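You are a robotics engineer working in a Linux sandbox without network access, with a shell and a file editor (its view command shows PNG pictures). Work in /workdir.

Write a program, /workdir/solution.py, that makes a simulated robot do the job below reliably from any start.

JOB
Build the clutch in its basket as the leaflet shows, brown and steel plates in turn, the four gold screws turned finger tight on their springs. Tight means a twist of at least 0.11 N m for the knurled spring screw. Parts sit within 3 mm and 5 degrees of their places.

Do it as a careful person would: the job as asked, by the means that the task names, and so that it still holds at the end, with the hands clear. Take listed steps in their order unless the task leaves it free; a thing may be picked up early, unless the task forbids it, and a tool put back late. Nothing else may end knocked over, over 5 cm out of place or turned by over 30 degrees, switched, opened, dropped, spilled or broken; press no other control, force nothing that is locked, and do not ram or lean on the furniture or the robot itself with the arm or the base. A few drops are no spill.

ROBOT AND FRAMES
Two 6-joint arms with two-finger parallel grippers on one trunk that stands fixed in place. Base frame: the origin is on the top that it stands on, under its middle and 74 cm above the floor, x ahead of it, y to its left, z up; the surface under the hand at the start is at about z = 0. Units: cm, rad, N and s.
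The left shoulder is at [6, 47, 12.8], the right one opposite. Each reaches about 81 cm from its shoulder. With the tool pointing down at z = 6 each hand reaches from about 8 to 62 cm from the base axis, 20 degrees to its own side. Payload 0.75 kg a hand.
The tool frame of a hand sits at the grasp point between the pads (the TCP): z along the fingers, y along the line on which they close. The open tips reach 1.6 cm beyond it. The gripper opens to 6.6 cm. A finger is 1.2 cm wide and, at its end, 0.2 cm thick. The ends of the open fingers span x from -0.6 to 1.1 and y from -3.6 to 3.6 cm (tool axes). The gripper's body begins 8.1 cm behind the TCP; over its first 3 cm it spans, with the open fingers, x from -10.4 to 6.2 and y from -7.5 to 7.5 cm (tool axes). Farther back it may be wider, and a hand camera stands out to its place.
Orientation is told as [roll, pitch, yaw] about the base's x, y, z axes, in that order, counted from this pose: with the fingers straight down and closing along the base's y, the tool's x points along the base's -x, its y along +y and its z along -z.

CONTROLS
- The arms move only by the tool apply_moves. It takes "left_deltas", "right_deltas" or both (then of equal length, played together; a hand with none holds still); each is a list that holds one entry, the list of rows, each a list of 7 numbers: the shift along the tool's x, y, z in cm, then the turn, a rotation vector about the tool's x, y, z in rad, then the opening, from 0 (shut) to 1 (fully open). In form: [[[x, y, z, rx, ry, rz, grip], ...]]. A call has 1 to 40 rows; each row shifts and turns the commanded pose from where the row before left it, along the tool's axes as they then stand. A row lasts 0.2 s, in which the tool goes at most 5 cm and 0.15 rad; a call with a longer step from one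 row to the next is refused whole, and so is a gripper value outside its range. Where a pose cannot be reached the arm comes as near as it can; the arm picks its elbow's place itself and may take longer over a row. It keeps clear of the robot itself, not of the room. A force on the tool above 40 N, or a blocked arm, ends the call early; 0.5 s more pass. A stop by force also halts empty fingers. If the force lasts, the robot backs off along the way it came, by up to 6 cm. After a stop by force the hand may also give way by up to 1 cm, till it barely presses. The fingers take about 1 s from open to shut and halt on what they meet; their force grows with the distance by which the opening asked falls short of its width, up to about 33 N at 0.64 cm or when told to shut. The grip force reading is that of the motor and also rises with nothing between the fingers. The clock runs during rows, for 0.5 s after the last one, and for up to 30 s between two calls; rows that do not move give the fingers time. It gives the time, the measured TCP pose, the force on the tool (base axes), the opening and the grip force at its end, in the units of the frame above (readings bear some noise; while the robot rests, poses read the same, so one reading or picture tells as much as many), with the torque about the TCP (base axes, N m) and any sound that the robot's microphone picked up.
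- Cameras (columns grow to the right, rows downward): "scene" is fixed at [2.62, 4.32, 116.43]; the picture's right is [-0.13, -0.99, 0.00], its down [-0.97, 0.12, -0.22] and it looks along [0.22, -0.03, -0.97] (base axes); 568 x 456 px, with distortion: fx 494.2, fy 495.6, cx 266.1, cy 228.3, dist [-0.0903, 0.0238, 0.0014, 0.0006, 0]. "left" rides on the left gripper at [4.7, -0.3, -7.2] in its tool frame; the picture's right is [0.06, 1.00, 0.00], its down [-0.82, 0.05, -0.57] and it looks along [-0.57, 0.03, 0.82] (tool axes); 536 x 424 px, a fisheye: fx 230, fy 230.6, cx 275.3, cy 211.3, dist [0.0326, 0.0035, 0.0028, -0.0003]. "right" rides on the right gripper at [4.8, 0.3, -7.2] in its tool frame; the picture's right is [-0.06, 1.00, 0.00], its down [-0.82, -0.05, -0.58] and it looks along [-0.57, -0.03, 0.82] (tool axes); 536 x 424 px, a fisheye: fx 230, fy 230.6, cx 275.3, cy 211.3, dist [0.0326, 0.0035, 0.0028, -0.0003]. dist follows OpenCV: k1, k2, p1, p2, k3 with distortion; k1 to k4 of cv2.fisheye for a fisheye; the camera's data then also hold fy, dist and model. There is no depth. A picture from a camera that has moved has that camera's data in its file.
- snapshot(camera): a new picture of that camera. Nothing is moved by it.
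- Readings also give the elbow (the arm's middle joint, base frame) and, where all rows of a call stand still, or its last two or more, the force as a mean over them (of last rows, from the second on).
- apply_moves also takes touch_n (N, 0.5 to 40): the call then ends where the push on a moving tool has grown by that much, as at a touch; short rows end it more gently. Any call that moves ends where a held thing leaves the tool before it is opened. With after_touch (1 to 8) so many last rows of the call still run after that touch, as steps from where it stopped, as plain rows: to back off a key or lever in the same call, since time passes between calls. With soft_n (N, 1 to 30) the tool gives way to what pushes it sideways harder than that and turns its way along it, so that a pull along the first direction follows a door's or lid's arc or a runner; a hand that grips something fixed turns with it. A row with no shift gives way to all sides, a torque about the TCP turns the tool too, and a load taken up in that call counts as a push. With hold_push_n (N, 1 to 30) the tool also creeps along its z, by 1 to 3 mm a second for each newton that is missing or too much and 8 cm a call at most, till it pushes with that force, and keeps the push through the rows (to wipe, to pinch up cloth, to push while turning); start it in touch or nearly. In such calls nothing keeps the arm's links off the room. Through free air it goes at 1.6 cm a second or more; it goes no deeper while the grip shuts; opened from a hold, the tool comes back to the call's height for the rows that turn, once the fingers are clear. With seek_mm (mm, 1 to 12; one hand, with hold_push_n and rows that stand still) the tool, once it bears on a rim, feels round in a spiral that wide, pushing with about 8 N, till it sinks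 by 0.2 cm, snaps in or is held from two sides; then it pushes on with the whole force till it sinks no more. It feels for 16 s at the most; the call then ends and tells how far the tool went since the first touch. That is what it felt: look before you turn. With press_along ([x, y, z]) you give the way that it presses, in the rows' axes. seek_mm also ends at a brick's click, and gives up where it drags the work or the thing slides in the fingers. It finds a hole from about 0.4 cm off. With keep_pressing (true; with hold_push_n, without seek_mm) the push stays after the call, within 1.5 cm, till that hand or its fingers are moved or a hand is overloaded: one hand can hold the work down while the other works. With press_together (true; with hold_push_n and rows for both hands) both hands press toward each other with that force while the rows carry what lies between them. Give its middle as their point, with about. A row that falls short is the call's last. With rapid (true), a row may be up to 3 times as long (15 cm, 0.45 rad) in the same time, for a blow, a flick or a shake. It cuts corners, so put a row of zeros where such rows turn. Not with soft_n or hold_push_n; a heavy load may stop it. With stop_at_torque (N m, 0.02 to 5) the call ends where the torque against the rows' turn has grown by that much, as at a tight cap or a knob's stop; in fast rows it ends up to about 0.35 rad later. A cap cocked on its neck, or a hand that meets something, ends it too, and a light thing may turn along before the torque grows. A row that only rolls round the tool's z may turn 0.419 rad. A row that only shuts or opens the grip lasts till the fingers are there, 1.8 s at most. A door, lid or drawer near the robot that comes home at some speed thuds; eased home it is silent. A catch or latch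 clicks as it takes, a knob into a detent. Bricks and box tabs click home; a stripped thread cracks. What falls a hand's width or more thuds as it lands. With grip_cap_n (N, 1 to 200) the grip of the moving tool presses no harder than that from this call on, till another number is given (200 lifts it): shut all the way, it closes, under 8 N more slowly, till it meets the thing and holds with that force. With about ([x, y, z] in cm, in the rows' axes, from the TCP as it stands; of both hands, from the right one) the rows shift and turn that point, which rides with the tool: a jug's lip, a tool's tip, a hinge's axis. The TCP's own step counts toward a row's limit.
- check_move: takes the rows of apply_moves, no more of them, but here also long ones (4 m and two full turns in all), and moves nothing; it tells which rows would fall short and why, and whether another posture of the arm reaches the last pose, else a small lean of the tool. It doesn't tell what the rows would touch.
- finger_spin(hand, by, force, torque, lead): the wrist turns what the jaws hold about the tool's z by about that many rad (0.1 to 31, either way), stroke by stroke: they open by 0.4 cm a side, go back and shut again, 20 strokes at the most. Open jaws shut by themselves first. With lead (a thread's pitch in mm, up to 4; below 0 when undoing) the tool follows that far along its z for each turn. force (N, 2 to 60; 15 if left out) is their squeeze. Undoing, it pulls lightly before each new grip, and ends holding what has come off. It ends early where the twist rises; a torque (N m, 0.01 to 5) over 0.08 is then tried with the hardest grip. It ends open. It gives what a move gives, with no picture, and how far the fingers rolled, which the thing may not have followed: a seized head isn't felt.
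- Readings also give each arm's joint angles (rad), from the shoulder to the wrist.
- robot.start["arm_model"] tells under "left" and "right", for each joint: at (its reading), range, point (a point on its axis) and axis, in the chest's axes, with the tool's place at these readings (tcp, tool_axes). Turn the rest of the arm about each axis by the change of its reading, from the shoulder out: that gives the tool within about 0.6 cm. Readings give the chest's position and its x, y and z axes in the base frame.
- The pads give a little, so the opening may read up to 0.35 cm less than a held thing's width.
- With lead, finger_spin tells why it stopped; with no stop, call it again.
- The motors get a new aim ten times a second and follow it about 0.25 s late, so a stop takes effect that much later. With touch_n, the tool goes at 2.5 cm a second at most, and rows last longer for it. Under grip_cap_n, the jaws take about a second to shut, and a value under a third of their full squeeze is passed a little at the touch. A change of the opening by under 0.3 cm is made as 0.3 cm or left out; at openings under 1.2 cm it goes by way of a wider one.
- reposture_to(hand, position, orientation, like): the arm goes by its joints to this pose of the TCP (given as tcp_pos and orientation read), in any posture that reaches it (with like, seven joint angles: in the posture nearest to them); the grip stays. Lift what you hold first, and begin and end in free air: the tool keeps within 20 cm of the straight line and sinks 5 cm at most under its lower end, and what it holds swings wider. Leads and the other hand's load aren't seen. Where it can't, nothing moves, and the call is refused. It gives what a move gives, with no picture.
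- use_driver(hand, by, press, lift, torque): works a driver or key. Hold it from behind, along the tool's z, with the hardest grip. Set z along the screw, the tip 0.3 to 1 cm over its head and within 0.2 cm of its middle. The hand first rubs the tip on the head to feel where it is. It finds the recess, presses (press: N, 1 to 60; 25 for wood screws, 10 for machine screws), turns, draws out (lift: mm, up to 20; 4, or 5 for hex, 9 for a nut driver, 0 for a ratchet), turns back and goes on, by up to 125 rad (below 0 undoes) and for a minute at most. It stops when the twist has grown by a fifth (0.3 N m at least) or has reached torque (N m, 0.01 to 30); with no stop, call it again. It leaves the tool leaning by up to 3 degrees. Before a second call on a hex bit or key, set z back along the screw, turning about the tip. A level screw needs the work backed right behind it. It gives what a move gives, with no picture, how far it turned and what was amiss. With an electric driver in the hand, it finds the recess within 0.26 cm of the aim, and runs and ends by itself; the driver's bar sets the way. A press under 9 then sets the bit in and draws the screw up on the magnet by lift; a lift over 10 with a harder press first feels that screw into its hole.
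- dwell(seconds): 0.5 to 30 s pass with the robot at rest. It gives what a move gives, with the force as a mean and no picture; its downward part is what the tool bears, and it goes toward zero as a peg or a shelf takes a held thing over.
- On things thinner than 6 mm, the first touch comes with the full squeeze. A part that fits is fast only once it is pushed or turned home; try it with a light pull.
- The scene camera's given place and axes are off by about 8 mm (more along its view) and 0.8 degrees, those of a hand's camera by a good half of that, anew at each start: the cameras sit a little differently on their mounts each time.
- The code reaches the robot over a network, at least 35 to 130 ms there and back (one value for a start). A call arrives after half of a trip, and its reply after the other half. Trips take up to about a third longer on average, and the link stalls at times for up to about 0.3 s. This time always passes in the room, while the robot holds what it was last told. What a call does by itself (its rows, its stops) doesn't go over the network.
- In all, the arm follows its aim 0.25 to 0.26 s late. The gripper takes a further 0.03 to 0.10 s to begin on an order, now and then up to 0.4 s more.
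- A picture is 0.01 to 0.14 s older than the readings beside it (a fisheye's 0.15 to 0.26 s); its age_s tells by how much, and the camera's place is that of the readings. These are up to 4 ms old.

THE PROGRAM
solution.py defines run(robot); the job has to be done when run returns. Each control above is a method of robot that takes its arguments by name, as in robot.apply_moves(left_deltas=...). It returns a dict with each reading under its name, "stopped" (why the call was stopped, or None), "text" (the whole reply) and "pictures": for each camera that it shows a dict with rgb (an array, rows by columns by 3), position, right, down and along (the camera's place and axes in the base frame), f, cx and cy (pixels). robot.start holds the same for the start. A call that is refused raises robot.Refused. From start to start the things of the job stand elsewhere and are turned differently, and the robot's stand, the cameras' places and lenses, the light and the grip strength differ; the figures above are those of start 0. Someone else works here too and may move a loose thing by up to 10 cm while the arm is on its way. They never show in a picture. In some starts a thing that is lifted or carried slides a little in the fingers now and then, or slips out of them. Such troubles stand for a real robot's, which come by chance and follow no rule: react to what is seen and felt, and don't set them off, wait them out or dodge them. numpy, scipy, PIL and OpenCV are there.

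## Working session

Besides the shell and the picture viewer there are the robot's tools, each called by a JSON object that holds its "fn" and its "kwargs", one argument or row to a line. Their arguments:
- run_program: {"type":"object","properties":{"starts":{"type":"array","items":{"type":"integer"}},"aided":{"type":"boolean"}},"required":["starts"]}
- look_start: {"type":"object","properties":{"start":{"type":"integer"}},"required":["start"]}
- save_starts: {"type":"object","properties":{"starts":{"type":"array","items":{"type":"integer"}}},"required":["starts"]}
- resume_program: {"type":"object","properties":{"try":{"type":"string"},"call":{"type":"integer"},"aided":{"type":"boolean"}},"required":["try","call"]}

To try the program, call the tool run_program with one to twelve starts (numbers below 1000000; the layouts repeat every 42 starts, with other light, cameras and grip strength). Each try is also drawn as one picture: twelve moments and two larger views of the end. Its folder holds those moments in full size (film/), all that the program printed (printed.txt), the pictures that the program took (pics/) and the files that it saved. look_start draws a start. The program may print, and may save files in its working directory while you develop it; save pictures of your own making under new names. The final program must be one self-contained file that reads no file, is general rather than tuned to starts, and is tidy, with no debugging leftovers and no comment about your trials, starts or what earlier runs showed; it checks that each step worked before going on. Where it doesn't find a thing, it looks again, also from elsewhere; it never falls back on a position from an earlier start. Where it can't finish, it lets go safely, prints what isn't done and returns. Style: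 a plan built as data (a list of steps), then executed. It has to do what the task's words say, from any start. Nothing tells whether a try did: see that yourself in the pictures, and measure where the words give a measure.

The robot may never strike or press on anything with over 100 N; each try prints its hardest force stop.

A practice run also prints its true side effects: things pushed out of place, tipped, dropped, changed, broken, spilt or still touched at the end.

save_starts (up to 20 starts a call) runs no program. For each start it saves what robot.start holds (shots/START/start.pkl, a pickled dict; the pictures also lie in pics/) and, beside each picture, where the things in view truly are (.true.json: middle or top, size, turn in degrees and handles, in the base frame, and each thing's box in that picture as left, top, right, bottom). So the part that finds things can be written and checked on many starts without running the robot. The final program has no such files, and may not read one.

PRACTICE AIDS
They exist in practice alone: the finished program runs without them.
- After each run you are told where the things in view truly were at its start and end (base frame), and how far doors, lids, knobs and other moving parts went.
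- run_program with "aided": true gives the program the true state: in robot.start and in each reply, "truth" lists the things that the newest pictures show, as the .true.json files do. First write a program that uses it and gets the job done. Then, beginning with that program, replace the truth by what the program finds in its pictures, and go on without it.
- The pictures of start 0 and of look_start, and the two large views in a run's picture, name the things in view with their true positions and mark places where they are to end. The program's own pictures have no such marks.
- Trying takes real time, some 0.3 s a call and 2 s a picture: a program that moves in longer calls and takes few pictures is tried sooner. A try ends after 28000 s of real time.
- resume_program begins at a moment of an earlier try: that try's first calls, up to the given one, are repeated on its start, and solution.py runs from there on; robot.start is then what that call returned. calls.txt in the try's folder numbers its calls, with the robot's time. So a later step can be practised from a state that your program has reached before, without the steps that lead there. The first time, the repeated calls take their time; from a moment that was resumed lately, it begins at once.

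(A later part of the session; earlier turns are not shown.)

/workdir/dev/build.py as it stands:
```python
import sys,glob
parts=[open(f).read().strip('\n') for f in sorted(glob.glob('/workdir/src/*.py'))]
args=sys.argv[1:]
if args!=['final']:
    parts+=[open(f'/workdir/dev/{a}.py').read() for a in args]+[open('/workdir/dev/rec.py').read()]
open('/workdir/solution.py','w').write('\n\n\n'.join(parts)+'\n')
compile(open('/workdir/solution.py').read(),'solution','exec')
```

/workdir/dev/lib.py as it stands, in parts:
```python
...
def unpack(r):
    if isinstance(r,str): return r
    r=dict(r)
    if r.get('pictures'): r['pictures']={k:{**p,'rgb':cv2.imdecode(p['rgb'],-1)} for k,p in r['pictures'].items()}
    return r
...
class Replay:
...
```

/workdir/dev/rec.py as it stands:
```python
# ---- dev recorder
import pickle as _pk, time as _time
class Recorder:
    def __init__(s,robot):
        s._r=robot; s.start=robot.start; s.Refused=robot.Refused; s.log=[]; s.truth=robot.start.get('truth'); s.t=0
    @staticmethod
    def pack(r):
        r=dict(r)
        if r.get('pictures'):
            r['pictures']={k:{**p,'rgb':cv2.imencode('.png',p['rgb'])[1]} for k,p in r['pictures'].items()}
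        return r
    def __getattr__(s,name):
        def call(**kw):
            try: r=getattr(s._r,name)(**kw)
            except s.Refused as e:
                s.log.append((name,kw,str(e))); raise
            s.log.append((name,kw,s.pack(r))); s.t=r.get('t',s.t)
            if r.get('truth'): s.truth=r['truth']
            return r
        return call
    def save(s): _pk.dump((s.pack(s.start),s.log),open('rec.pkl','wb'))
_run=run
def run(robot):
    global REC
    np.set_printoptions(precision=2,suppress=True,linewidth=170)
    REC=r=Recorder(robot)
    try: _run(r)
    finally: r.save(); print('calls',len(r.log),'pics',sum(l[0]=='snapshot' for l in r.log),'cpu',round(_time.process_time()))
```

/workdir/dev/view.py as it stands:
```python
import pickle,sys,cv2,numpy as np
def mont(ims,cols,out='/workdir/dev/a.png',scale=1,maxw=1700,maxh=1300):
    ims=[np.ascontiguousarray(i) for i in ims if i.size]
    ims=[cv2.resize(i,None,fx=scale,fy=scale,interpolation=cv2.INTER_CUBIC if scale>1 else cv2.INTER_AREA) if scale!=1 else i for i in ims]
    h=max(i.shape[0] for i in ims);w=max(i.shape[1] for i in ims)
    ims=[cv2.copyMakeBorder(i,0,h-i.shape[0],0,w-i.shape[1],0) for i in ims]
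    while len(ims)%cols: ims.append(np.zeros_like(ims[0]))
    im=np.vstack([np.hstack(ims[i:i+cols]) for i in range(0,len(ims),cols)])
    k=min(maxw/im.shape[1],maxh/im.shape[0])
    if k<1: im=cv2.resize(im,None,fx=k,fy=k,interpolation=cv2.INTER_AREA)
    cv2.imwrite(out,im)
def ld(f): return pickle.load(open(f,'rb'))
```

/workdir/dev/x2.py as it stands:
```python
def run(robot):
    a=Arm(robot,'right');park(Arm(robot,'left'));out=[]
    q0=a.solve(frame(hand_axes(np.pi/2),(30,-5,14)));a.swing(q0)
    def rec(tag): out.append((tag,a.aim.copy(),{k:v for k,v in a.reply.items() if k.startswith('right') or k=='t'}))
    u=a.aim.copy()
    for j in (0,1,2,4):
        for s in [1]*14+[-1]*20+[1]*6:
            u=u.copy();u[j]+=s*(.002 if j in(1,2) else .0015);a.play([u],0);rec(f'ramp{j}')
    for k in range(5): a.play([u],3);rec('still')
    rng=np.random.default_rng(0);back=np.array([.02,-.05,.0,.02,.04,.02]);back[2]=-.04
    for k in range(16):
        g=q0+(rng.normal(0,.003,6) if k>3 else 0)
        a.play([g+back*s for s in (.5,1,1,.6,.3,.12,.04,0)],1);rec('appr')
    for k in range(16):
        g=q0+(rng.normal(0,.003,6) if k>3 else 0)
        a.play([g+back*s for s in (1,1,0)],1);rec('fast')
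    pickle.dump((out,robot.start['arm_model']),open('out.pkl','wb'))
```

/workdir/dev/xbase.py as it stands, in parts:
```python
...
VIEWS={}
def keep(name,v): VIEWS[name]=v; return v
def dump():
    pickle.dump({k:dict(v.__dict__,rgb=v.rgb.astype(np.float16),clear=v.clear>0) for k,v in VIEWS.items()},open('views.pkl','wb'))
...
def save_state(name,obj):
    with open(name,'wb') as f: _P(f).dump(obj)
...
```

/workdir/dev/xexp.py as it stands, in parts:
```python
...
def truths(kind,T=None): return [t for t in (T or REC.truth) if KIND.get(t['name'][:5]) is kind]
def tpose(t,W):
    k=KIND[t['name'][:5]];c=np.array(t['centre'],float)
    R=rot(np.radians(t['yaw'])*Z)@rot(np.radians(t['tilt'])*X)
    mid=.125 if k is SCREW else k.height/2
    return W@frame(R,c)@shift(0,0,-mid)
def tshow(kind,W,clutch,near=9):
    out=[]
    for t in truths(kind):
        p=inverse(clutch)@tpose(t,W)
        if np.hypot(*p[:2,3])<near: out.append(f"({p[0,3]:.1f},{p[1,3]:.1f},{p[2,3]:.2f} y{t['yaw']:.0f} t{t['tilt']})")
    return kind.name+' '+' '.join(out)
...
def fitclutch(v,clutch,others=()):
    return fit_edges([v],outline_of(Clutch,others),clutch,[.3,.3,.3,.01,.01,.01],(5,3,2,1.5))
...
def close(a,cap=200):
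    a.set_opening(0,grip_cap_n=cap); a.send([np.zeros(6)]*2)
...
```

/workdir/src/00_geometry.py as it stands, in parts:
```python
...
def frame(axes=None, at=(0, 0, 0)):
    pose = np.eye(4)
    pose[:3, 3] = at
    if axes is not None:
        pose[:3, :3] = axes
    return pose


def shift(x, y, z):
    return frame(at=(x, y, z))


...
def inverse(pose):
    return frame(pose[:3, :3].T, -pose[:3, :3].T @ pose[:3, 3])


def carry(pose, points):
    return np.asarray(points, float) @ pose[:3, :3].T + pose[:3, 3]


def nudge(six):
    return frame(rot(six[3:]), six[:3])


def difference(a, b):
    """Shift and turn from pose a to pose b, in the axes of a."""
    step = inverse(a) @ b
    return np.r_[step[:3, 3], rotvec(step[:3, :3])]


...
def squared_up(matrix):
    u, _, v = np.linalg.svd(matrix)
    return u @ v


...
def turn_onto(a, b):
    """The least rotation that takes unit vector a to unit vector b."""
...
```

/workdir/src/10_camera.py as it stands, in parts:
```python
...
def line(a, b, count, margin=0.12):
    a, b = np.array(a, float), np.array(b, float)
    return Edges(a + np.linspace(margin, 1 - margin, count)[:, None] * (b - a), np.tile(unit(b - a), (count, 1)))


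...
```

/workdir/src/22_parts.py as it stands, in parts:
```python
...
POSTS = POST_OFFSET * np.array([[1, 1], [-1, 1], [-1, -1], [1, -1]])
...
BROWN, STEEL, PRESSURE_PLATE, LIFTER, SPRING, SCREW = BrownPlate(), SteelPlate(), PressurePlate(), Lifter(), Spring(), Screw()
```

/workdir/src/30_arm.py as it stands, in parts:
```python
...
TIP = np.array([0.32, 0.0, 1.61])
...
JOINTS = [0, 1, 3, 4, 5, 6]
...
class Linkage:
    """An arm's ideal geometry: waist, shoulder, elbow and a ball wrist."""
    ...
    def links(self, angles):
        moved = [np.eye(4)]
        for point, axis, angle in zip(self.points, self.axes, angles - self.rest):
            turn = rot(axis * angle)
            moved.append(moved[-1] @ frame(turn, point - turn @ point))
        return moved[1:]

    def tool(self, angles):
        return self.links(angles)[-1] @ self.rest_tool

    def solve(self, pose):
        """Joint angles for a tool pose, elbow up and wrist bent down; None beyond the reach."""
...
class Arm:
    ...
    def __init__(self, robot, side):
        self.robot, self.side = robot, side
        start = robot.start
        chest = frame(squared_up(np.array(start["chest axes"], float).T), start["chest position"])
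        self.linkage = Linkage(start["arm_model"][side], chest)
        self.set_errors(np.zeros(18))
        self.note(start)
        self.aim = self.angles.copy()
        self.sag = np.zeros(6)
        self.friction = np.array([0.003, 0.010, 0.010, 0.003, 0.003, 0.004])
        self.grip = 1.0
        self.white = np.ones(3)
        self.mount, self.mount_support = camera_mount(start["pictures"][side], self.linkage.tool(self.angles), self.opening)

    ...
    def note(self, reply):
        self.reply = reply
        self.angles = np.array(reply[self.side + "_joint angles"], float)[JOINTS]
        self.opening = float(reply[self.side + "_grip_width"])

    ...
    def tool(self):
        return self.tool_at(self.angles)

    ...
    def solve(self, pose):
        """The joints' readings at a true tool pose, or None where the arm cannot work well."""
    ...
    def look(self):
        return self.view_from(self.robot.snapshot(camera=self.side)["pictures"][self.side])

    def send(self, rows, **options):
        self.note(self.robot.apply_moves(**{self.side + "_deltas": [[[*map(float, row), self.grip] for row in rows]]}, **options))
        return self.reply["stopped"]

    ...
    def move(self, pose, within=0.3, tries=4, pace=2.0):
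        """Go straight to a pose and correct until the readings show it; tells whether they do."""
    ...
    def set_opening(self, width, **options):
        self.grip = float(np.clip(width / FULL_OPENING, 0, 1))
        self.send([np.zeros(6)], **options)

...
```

View /workdir/dev/a.png

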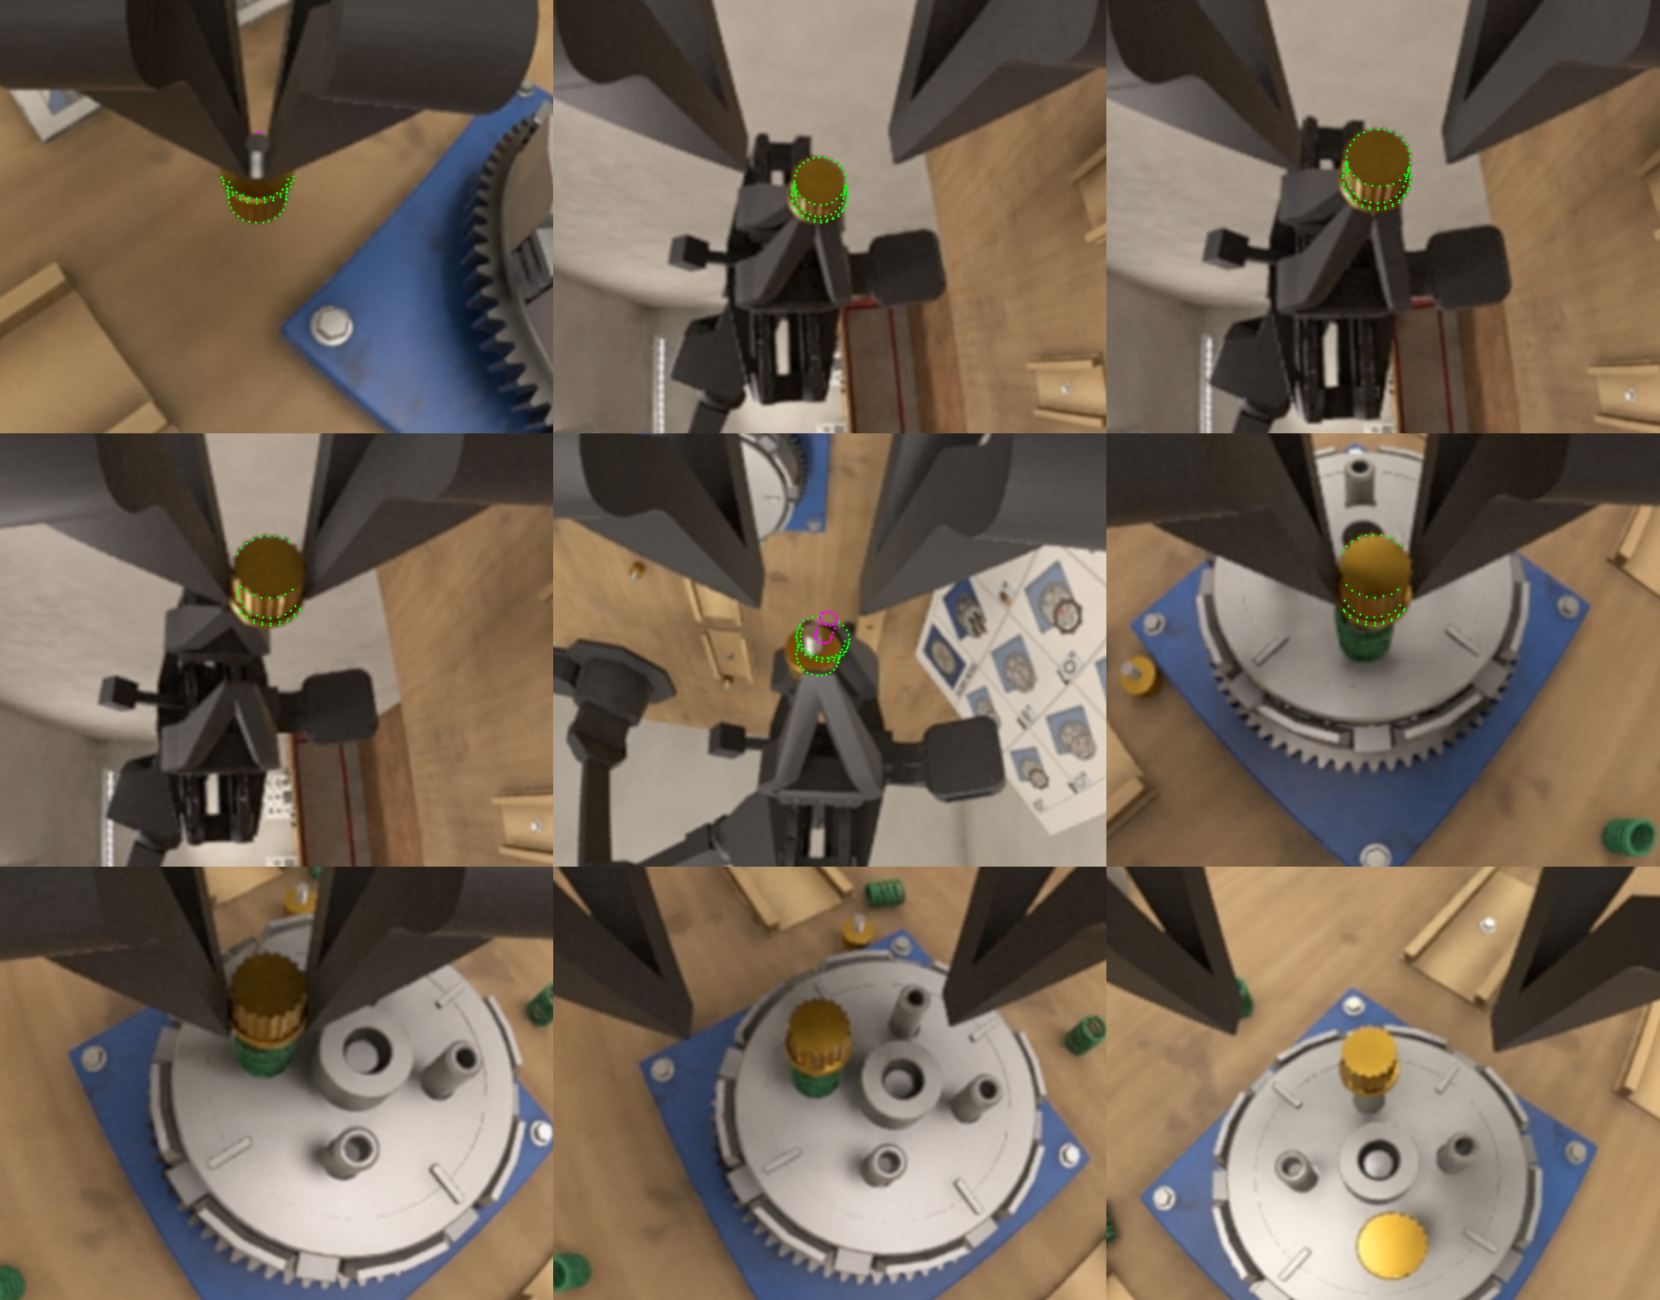

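```bash
cd /workdir/dev
cat > mkstate.py <<'EOF'
from lib import *
import io,contextlib
run_,x,stop=sys.argv[1],sys.argv[2],int(sys.argv[3])
exec(open('xbase.py').read());exec(open('xexp.py').read())
_ls=load_state
def load_state(*a):
    global ST;ST=_ls(*a);return ST
exec(open(x+'.py').read())
REC=r=Replay(run_,stop)
try:
  with contextlib.redirect_stdout(io.StringIO()): body(r)
except EndOfReplay as e: print(e)
print(r.i);save_state(f'{r.dir}/s{stop}.pkl',ST)
EOF
grep -n finger_spin ../runs/014_start0/calls.txt | head -2; python mkstate.py 014 x5 63
cat > x6.py <<'EOF'
def run(robot):
    try: body(robot)
    finally: dump()
def roll(a,by,step=.4,pause=0,**kw):
    n=int(np.ceil(abs(by)/step));st=a.send([np.r_[0,0,0,0,0,by/n]]*n+[np.zeros(6)]*pause,**kw)
    a.aim=a.aim+np.r_[0,0,0,0,0,by*np.sign(a.linkage.axes[5]@a.linkage.rest_tool[:3,2])]
    if st: a.aim=a.angles+a.sag
    return st
def body(robot):
    arms,clutch,W,T0=load_state('/workdir/runs/014_start0/s63.pkl',robot);a=arms['right'];post=POSTS[3]
    def tq(): return np.array(a.reply['right_torque'])
    def tr():
        keep(f'v{len(VIEWS)}',a.look());return tshow(SCREW,W,clutch)
    a.note(robot.dwell(seconds=.5));print(a.angles,a.opening,tr())
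    a.set_opening(2.8);a.send([np.zeros(6)]*2);print('released',tr())
    z=9.88
    for k in range(11):
        roll(a,-2.6-a.angles[5]);t_back=tq()
        c=fitclutch(a.look(),clutch).pose
        ax=turn_onto(a.tool[:3,2],-c[:3,2])@a.tool[:3,:3]
        goal=frame(ax,carry(c,(*post,z+.4)))@shift(-.08,0,-TIP[2]);a.move(goal,.08,5,.7);e=difference(goal,a.tool)[:3]*10
        close(a,20);w=a.opening;T=[];t0=a.tool
        for j in range(4):
            st=roll(a,1.3);T.append((float(tq()[2]),round(float(a.aim[5]-a.angles[5])*1e3)))
        print(k,'err',e,'w',w,a.opening,'back',t_back[2],T,'moved',(a.tool[:3,3]-t0[:3,3])*10,tr(),st,a.reply.get('sound'))
        z=(inverse(clutch)@tpose(min(truths(SCREW),key=lambda t:-t['centre'][2]),W))[2,3]
        a.set_opening(2.6);a.send([np.zeros(6)])
    save_state('end.pkl',(arms,clutch,W,T0))
EOF
python build.py xbase xexp x6
```

```text
452:452 634.0 s finger_spin
454:454 670.1 s finger_spin

63
```

```bash
cd /workdir/dev && python mkstate.py 014 x5 65 && sed -i 's/s63/s65/' x6.py && python build.py xbase xexp x6
```

```text
65
```

{"fn": "resume_program", "kwargs": {
  "try": "014_start0",
  "call": 451,
  "aided": true
}}

```text
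start 0: the program crashed; ended at 757 s after 132 calls; force stops 2, the hardest at 55 N; side effects: none; picture: runs/015_start0/film.png
truly, at the start (base frame, cm): brown friction plate middle [28.5, 19.0, 1.5], turned -90.0 degrees; steel clutch plate middle [28.5, -19.0, 1.4], turned -90.0 degrees; brown friction plate middle [28.5, 35.0, 1.5], turned -90.0 degrees; steel clutch plate middle [28.5, -35.0, 1.4], turned -90.0 degrees; brown friction plate middle [44.5, 19.0, 1.5], turned -90.0 degrees; clutch lifter middle [48.3, -44.7, 1.7], turned -32.0 degrees; pressure plate middle [49.6, 39.3, 1.3], turned -138.0 degrees; green clutch spring middle [38.8, -31.9, 1.2], turned 77.0 degrees; green clutch spring middle [49.1, -0.3, 1.2], turned -78.0 degrees; green clutch spring middle [19.7, 3.3, 1.2], turned -141.0 degrees; green clutch spring middle [37.9, -20.7, 1.2], turned 1.0 degrees; knurled spring screw middle [44.5, 6.7, 1.2], turned 86.0 degrees; knurled spring screw middle [19.4, -16.8, 1.2], turned 103.0 degrees; knurled spring screw middle [27.2, -42.6, 1.2], turned 59.0 degrees; knurled spring screw middle [27.2, -9.6, 1.2], turned 61.0 degrees; leaflet middle [63.9, -9.9, 13.3], turned -88.0 degrees
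truly, at the end (base frame, cm): brown friction plate middle [33.0, 0.0, 4.8], turned -90.0 degrees; brown friction plate middle [33.0, 0.0, 5.3], turned -90.0 degrees; brown friction plate middle [33.0, 0.0, 5.8], turned -90.0 degrees; clutch lifter middle [33.0, 0.0, 6.3], turned -33.0 degrees; pressure plate middle [33.0, 0.1, 7.3], turned -180.0 degrees; green clutch spring middle [34.9, -1.9, 8.0], turned -169.0 degrees; green clutch spring middle [49.1, -0.3, 1.2], turned -78.0 degrees; green clutch spring middle [19.7, 3.3, 1.2], turned -141.0 degrees; green clutch spring middle [23.7, -11.4, 0.9], turned -109.0 degrees; knurled spring screw middle [34.9, -1.9, 9.4], turned -36.0 degrees; knurled spring screw middle [19.4, -16.8, 1.2], turned 103.0 degrees; knurled spring screw middle [27.2, -9.6, 1.2], turned 61.0 degrees; leaflet middle [63.9, -9.9, 13.3], turned -88.0 degrees
w (1.9,-1.9,9.78 y10 t0) None None
1 err [ 2.44 -0.99 -1.68] w 1.45 1.45 back -0.08 [(0.07, 16), (0.13, 14), (0.09, 17), (0.13, 15)] moved [-1.29  0.61 -0.91] screw (1.9,-1.9,9.68 y72 t0) None None
2 err [-1.61  0.13  1.55] w 1.45 1.45 back -0.09 [(0.12, 15), (0.11, 16), (0.13, 14), (0.1, 15)] moved [2.41 0.14 0.3 ] screw (1.9,-1.9,9.68 y131 t0) None None
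3 err [ 1.14 -0.92  1.11] w 1.46 1.46 back -0.12 [(0.11, 16), (0.09, 19), (0.1, 20), (0.1, 18)] moved [-0.29  0.18 -1.5 ] screw (1.9,-1.9,9.57 y-167 t0) None None
4 err [-1.55  0.03 -0.8 ] w 1.45 1.46 back -0.05 [(0.12, 13), (0.09, 22), (0.1, 18), (0.08, 17)] moved [ 0.84 -0.06 -1.05] screw (1.9,-1.9,9.47 y-106 t0) None None
5 err [-0.13  0.18  0.11] w 1.46 1.46 back -0.09 [(0.1, 19), (0.08, 17), (0.1, 18), (0.1, 14)] moved [ 0.59 -0.09  0.6 ] screw (1.9,-1.9,9.38 y-46 t0) None None
6 err [-1.41  0.   -0.82] w 1.46 1.46 back -0.09 [(0.14, 17), (0.08, 17), (0.13, 15), (0.11, 18)] moved [ 2.31 -1.   -0.48] screw (1.9,-1.9,9.28 y13 t0) None None
7 err [-0.92 -0.41  0.68] w 1.43 0.0 back -0.08 [(0.21, 24), (0.12, 19), (0.08, 15), (-0.01, 6)] moved [ 0.4  11.8   5.97] screw (1.9,-1.9,9.28 y-25 t0) stopped in row 4 (right hand): the held thing left the tool; the commanded pose is now the measured one None
calls 132 pics 19 cpu 1
Traceback (most recent call last):
  File "solution.py", line 1035, in run
    try: _run(r)
         ~~~~^^^
  File "solution.py", line 979, in run
    try: body(robot)
         ~~~~^^^^^^^
  File "solution.py", line 998, in body
    goal=frame(ax,carry(c,(*post,z+.4)))@shift(-.08,0,-TIP[2]);a.move(goal,.08,5,.7);e=difference(goal,a.tool)[:3]*10
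                                                               ~~~~~~^^^^^^^^^^^^^^^
  File "solution.py", line 760, in move
    self.follow(path, pace if attempt == 0 else 0.5)
    ~~~~~~~~~~~^^^^^^^^^^^^^^^^^^^^^^^^^^^^^^^^^^^^^
  File "solution.py", line 725, in follow
    self.play(aims, pause)
    ~~~~~~~~~^^^^^^^^^^^^^
  File "solution.py", line 711, in play
    raise Stopped(f"the {self.side} arm was stopped: {stopped}")
<run_path>.Stopped: the right arm was stopped: stopped in row 6 (right hand): the force on the tool passed its limit at 40 N (the readings are from after the stop); the commanded pose is now the measured one
```

```bash
cd /workdir/dev; python -c "
from lib import *
st,log=ld('../runs/015_start0/rec.pkl')
print([i for i,(n,k,r) in enumerate(log) if 'grip_cap_n' in k])
"; 
```

```text
[10, 26, 42, 58, 74, 88, 104, 120]
```

```bash
cd /workdir/dev && python mkstate.py 015 x6 120 && cat > x7.py <<'EOF'
def run(robot):
    try: body(robot)
    finally: dump()
def roll(a,by,step=.4,pause=0,**kw):
    n=int(np.ceil(abs(by)/step));st=a.send([np.r_[0,0,0,0,0,by/n]]*n+[np.zeros(6)]*pause,**kw)
    a.aim=a.aim+np.r_[0,0,0,0,0,by]
    if st: a.aim=a.angles+a.sag
    return st
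def body(robot):
    arms,clutch,W,T0=load_state('/workdir/runs/015_start0/s120.pkl',robot);a=arms['right'];post=POSTS[3]
    def tq(): return np.array(a.reply['right_torque'])
    def tr():
        keep(f'v{len(VIEWS)}',a.look());return max(truths(SCREW),key=lambda t:t['centre'][2])
    a.note(robot.dwell(seconds=.5));z=9.28
    for k in range(2):
        c=fitclutch(a.look(),clutch).pose
        ax=turn_onto(a.tool[:3,2],-c[:3,2])@a.tool[:3,:3]
        goal=frame(ax,carry(c,(*post,z+.35)))@shift(-.36,0,-TIP[2]);a.move(goal,.07,8,.7);e=difference(goal,a.tool)[:3]*10
        close(a,200);print('err',e,a.opening,a.reply['right_gripper_force'],tr()['yaw'],tq());t0=a.tool;q0=a.angles[5]
        for j in range(16 if k==0 else 12):
            st=roll(a,.08,pause=2,about=[.36,0,0]);t=tr()
            print(round(np.degrees(a.angles[5]-q0)),t['yaw'],t['centre'][2],'tq',tq(),'lag',round(float(a.aim[5]-a.angles[5])*1e3),'w',a.opening,difference(t0@shift(.36,0,1.2),a.tool@shift(.36,0,1.2))[:3]*10,st,a.reply.get('sound',''))
            if st or a.opening<1.3: break
        a.set_opening(2.8);a.send([np.zeros(6)]);print('open',tr()['yaw'],tq())
EOF
python build.py xbase xexp x7
```

```text
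120
```

{"fn": "resume_program", "kwargs": {
  "try": "015_start0",
  "call": 571,
  "aided": true
}}

```text
start 0: the program ran to its end; ended at 804 s after 87 calls; force stops 0; side effects: none; picture: runs/016_start0/film.png
truly, at the start (base frame, cm): brown friction plate middle [28.5, 19.0, 1.5], turned -90.0 degrees; steel clutch plate middle [28.5, -19.0, 1.4], turned -90.0 degrees; brown friction plate middle [28.5, 35.0, 1.5], turned -90.0 degrees; steel clutch plate middle [28.5, -35.0, 1.4], turned -90.0 degrees; brown friction plate middle [44.5, 19.0, 1.5], turned -90.0 degrees; clutch lifter middle [48.3, -44.7, 1.7], turned -32.0 degrees; pressure plate middle [49.6, 39.3, 1.3], turned -138.0 degrees; green clutch spring middle [38.8, -31.9, 1.2], turned 77.0 degrees; green clutch spring middle [49.1, -0.3, 1.2], turned -78.0 degrees; green clutch spring middle [19.7, 3.3, 1.2], turned -141.0 degrees; green clutch spring middle [37.9, -20.7, 1.2], turned 1.0 degrees; knurled spring screw middle [44.5, 6.7, 1.2], turned 86.0 degrees; knurled spring screw middle [19.4, -16.8, 1.2], turned 103.0 degrees; knurled spring screw middle [27.2, -42.6, 1.2], turned 59.0 degrees; knurled spring screw middle [27.2, -9.6, 1.2], turned 61.0 degrees; leaflet middle [63.9, -9.9, 13.3], turned -88.0 degrees
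truly, at the end (base frame, cm): brown friction plate middle [33.0, 0.0, 4.8], turned -90.0 degrees; brown friction plate middle [33.0, 0.0, 5.3], turned -90.0 degrees; brown friction plate middle [33.0, 0.0, 5.8], turned -90.0 degrees; pressure plate middle [33.0, 0.1, 7.3], turned 180.0 degrees; green clutch spring middle [34.9, -1.9, 8.0], turned -171.0 degrees; green clutch spring middle [49.1, -0.3, 1.2], turned -78.0 degrees; green clutch spring middle [19.7, 3.3, 1.2], turned -141.0 degrees; green clutch spring middle [23.7, -11.4, 0.9], turned -109.0 degrees; knurled spring screw middle [34.9, -1.9, 9.4], turned -30.0 degrees; knurled spring screw middle [19.4, -16.8, 1.2], turned 103.0 degrees; knurled spring screw middle [27.2, -9.6, 1.2], turned 61.0 degrees; leaflet middle [63.9, -9.9, 13.3], turned -88.0 degrees
err [ 0.09  0.48 -1.28] 1.43 33.3 12.0 [ 0.28 -0.34  0.07]
4 8.0 9.4 tq [-0.03  0.09  0.24] lag 11 w 1.43 [-0.5  -0.47  0.  ] None 
8 3.0 9.4 tq [ 0.06 -0.21  0.16] lag 20 w 1.43 [-0.29 -0.65 -0.  ] None 
13 -2.0 9.4 tq [ 0.18 -0.34  0.2 ] lag 16 w 1.43 [-0.35 -0.38 -0.  ] None 
18 -6.0 9.4 tq [ 0.14 -0.31  0.19] lag 12 w 1.43 [-0.   -0.3  -0.61] None 
22 -10.0 9.4 tq [ 0.14 -0.29  0.22] lag 19 w 1.43 [-0.15 -0.55 -0.61] None 
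27 -15.0 9.4 tq [ 0.51 -0.35  0.26] lag 15 w 1.43 [-0.12 -0.41 -0.63] None 
32 -16.0 9.4 tq [ 0.24 -0.38  0.22] lag 17 w 1.43 [-0.36 -0.36 -0.62] None 
36 -16.0 9.4 tq [0.03 0.06 0.2 ] lag 15 w 1.45 [-0.94 -1.15 -0.62] None 
41 -16.0 9.4 tq [-0.05  0.02  0.19] lag 18 w 1.45 [-1.1  -0.96 -0.62] None 
45 -16.0 9.4 tq [ 0.12 -0.36  0.17] lag 14 w 1.45 [-1.7  -2.83 -0.58] None 
50 -16.0 9.4 tq [ 0.26 -0.29  0.19] lag 12 w 1.43 [-2.11 -3.27  0.2 ] None 
55 -17.0 9.4 tq [ 0.47 -0.24  0.28] lag 15 w 1.43 [-2.02 -3.46 -0.47] None 
59 -19.0 9.4 tq [ 0.01 -0.19  0.33] lag 15 w 1.43 [-1.45 -3.61 -0.43] None 
63 -22.0 9.4 tq [-0.03 -0.26  0.35] lag 20 w 1.43 [-1.61 -3.79 -0.42] None 
68 -25.0 9.4 tq [ 0.39 -0.44  0.35] lag 18 w 1.45 [-1.42 -3.99  0.34] None 
72 -28.0 9.4 tq [ 0.21 -0.28  0.39] lag 24 w 1.43 [-0.59 -4.64 -0.26] None 
open -28.0 [ 0.15 -0.16  0.14]
err [ 0.86 -0.09 -1.79] 1.43 32.8 -28.0 [0.08 0.07 0.02]
4 -28.0 9.4 tq [0.14 0.04 0.2 ] lag 10 w 1.45 [-0.13 -0.13  0.47] None 
9 -29.0 9.4 tq [0.11 0.04 0.18] lag 15 w 1.45 [0.04 0.05 0.47] None 
13 -29.0 9.4 tq [ 0.12 -0.04  0.18] lag 10 w 1.45 [0.39 0.19 0.46] None 
18 -29.0 9.4 tq [-0.03 -0.02  0.09] lag 11 w 1.41 [-0.39  0.3   0.03] None 
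22 -29.0 9.4 tq [ 0.08 -0.07  0.18] lag 16 w 1.43 [-0.53  0.35  0.21] None 
27 -29.0 9.4 tq [0.12 0.03 0.21] lag 14 w 1.43 [-0.55  0.18  0.62] None 
31 -30.0 9.4 tq [0.09 0.05 0.21] lag 19 w 1.43 [-0.73  0.22  0.79] None 
36 -30.0 9.4 tq [ 0.21 -0.03  0.25] lag 17 w 1.45 [-1.    0.03  0.8 ] None 
41 -30.0 9.4 tq [ 0.14 -0.05  0.18] lag 12 w 1.45 [-0.77  0.11  0.2 ] None 
45 -30.0 9.4 tq [-0.19  0.07  0.18] lag 13 w 1.45 [-0.94  0.35  0.31] None 
50 -30.0 9.4 tq [-0.2   0.15  0.11] lag 16 w 1.43 [-1.37 -0.3   0.32] None 
54 -30.0 9.4 tq [-0.26  0.1   0.18] lag 13 w 1.43 [-1.18 -0.27 -0.28] None 
open -30.0 [ 0.02 -0.12 -0.02]
calls 87 pics 34 cpu 1
```

```bash
cd /workdir/dev && cat > x7.py <<'EOF'
def run(robot):
    try: body(robot)
    finally: dump()
def roll(a,by,step=.4,pause=0,**kw):
    n=int(np.ceil(abs(by)/step));q=a.angles[5];st=a.send([np.r_[0,0,0,0,0,by/n]]*n+[np.zeros(6)]*pause,**kw)
    a.aim=a.aim+np.r_[0,0,0,0,0,by]
    if st: a.aim=a.angles+a.sag
    return round(float(np.degrees(a.angles[5]-q))),(st or '')[27:60]
def body(robot):
    arms,clutch,W,T0=load_state('/workdir/runs/015_start0/s120.pkl',robot);a=arms['right'];post=POSTS[3]
    def tq(): return float(a.reply['right_torque'][2])
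    def yaw():
        a.look();return max(truths(SCREW),key=lambda t:t['centre'][2])['yaw']
    a.note(robot.dwell(seconds=.5));z=9.28;c=fitclutch(a.look(),clutch).pose
    def grip(cap,h=.35,x=.32):
        a.set_opening(2.8,grip_cap_n=200);a.send([np.zeros(6)]);roll(a,-.5-a.angles[5])
        ax=turn_onto(a.tool[:3,2],-c[:3,2])@a.tool[:3,:3]
        goal=frame(ax,carry(c,(*post,z+h)))@shift(-x,0,-TIP[2]);a.move(goal,.1,8,.7);close(a,cap)
    a.set_opening(2.8)
    for lim in(.02,.04,.06,.1): print('free',lim,roll(a,.6,.15,stop_at_torque=lim),roll(a,-.6,.15,stop_at_torque=lim))
    for cap,step,h,lim in[(8,.1,.35,5),(16,.1,.35,5),(200,.1,.35,5),(200,.4,.35,5),(200,.03,.35,5),(200,.1,-.2,5),(200,.1,.35,.06),(200,.1,.35,.1),(200,.1,.35,.14),(200,.1,.35,.18),(200,.1,.35,.24)]:
        grip(cap,h);y0=yaw();w=a.opening;t0=a.tool;r=roll(a,1.15,step,stop_at_torque=lim);T=tq();y1=yaw()
        d=difference(a.tool@shift(.32,0,1.2),t0@shift(.32,0,1.2))[:3]*10;w1=a.opening
        grip(200,-.2);roll(a,-np.radians(20-y1)-.05,.1)
        print(cap,step,h,lim,'yaw',y0,y1,'rolled',r,'tq',T,'w',w,w1,'slid',d)
EOF
python build.py xbase xexp x7
```

```text
(no output)
```

{"fn": "resume_program", "kwargs": {
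  "try": "015_start0",
  "call": 571,
  "aided": true
}}

```text
start 0: the program ran to its end; ended at 1059 s after 268 calls; force stops 0; side effects: cl screw0 is still touched; picture: runs/017_start0/film.png
truly, at the start (base frame, cm): brown friction plate middle [28.5, 19.0, 1.5], turned -90.0 degrees; steel clutch plate middle [28.5, -19.0, 1.4], turned -90.0 degrees; brown friction plate middle [28.5, 35.0, 1.5], turned -90.0 degrees; steel clutch plate middle [28.5, -35.0, 1.4], turned -90.0 degrees; brown friction plate middle [44.5, 19.0, 1.5], turned -90.0 degrees; clutch lifter middle [48.3, -44.7, 1.7], turned -32.0 degrees; pressure plate middle [49.6, 39.3, 1.3], turned -138.0 degrees; green clutch spring middle [38.8, -31.9, 1.2], turned 77.0 degrees; green clutch spring middle [49.1, -0.3, 1.2], turned -78.0 degrees; green clutch spring middle [19.7, 3.3, 1.2], turned -141.0 degrees; green clutch spring middle [37.9, -20.7, 1.2], turned 1.0 degrees; knurled spring screw middle [44.5, 6.7, 1.2], turned 86.0 degrees; knurled spring screw middle [19.4, -16.8, 1.2], turned 103.0 degrees; knurled spring screw middle [27.2, -42.6, 1.2], turned 59.0 degrees; knurled spring screw middle [27.2, -9.6, 1.2], turned 61.0 degrees; leaflet middle [63.9, -9.9, 13.3], turned -88.0 degrees
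truly, at the end (base frame, cm): brown friction plate middle [33.0, 0.0, 4.8], turned -90.0 degrees; brown friction plate middle [33.0, 0.0, 5.3], turned -90.0 degrees; brown friction plate middle [33.0, 0.0, 5.8], turned -90.0 degrees; clutch lifter middle [33.0, 0.0, 6.3], turned -33.0 degrees; pressure plate middle [33.0, 0.1, 7.3], turned -180.0 degrees; green clutch spring middle [34.9, -1.9, 8.1], turned -172.0 degrees; green clutch spring middle [49.1, -0.3, 1.2], turned -78.0 degrees; green clutch spring middle [19.7, 3.3, 1.2], turned -141.0 degrees; green clutch spring middle [23.7, -11.4, 0.9], turned -109.0 degrees; knurled spring screw middle [34.9, -1.9, 9.4], turned 22.0 degrees; knurled spring screw middle [19.4, -16.8, 1.2], turned 103.0 degrees; knurled spring screw middle [27.2, -9.6, 1.2], turned 61.0 degrees; leaflet middle [63.9, -9.9, 13.3], turned -88.0 degrees
free 0.02 (34, '') (-34, '')
free 0.04 (34, '') (-34, '')
free 0.06 (34, '') (-33, '')
free 0.1 (33, '') (-34, '')
8 0.1 0.35 5 yaw 13.0 -7.0 rolled (66, '') tq 0.11 w 1.5 1.51 slid [ 1.78 -0.1   0.09]
16 0.1 0.35 5 yaw 23.0 -13.0 rolled (65, '') tq 0.17 w 1.5 1.5 slid [ 0.85  0.53 -0.02]
200 0.1 0.35 5 yaw 18.0 -23.0 rolled (65, '') tq 0.28 w 1.45 1.43 slid [ 2.72  0.01 -0.06]
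200 0.4 0.35 5 yaw 22.0 -23.0 rolled (65, '') tq 0.26 w 1.45 1.43 slid [ 0.21  0.09 -0.01]
200 0.03 0.35 5 yaw 22.0 -24.0 rolled (65, '') tq 0.27 w 1.45 1.43 slid [-0.09  0.04  0.06]
200 0.1 -0.2 5 yaw 22.0 -34.0 rolled (65, '') tq 0.3 w 1.73 1.75 slid [-0.22  1.72 -0.71]
200 0.1 0.35 0.06 yaw 13.0 -29.0 rolled (41, 'd): the torque grew by the amount') tq -0.16 w 1.43 1.43 slid [-0.26 -0.22 -0.61]
200 0.1 0.35 0.1 yaw 22.0 -23.0 rolled (65, '') tq 0.26 w 1.45 1.43 slid [2.2  0.57 0.91]
200 0.1 0.35 0.14 yaw 23.0 -24.0 rolled (65, '') tq 0.27 w 1.45 1.43 slid [0.47 1.36 0.47]
200 0.1 0.35 0.18 yaw 23.0 -23.0 rolled (65, '') tq 0.27 w 1.45 1.43 slid [-0.67 -0.08 -0.73]
200 0.1 0.35 0.24 yaw 22.0 -24.0 rolled (65, '') tq 0.27 w 1.45 1.43 slid [-0.33  1.3  -0.55]
calls 268 pics 23 cpu 2
```

```bash
cd /workdir/dev
cat > t.py <<'EOF'
from lib import *
rows=[]
st0=unpack(ld('../runs/010_start0/rec.pkl')[0])
chest=frame(squared_up(np.array(st0["chest axes"], float).T), st0["chest position"])
LK={s:Linkage(st0['arm_model'][s],chest) for s in('left','right')}
cmd={s:LK[s].tool(np.array(st0[s+'_joint angles'])[JOINTS]) for s in LK};q={s:np.array(st0[s+'_joint angles'])[JOINTS] for s in LK}
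for d in('010','012'):
    for n,k,r in ld(glob.glob(f'../runs/{d}*')[0]+'/rec.pkl')[1]:
        if n!='apply_moves': continue
        s='left' if 'left_deltas' in k else 'right';R=np.array(k[s+'_deltas'][0]);us=[LK[s].solve(cmd[s])]
        for row in R: cmd[s]=cmd[s]@nudge(row[:6]);us.append(LK[s].solve(cmd[s]))
        qq=np.array(r[s+'_joint angles'])[JOINTS];mv=[i for i in range(len(R)) if abs(R[i,:6]).max()>0]
        if mv and len(R)<40 and us[-1] is not None:
            L=LK[s].links(qq);w=carry(L[2],LK[s].points[4]);e=carry(L[1],LK[s].points[2]);sh=LK[s].points[1]
            rows.append((s=='right',np.hypot(*(w-sh)[:2]),np.hypot(*(w-sh)[:2])-np.sign(qq[1]+.0)*np.hypot(*(e-sh)[:2]),*(qq-q[s]),*(us[-1]-qq),*(us[mv[-1]+1]-us[mv[-1]]),*qq))
        q[s]=qq
A=np.array(rows);print(A.shape)
im=np.full((900,1500,3),255,np.uint8)
for j in range(6):
  for side in(0,1):
    ox,oy=(j%3)*500+side*250,(j//3)*450
    cv2.line(im,(ox,oy+225),(ox+245,oy+225),(0,0,0));cv2.putText(im,f'j{j} {"LR"[side]}',(ox+5,oy+20),0,.6,(0,0,0))
    for y in(-20,-10,10,20): cv2.line(im,(ox,oy+225-7*y),(ox+245,oy+225-7*y),(200,200,200))
    for a in A[A[:,0]==side]:
        dq,lag,du=a[3+j],a[9+j],a[15+j]
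        if abs(dq)<.004 or dq*du<=0: continue
        cv2.circle(im,(int(ox+(a[1]-15)*6),int(oy+225-7*lag*1e3)),2 if abs(dq)<.03 else 4,(0,0,255) if dq>0 else(255,0,0),-1 if abs(dq)<.03 else 1)
cv2.imwrite('a.png',im)
EOF
python t.py
```

```text
(229, 27)
```

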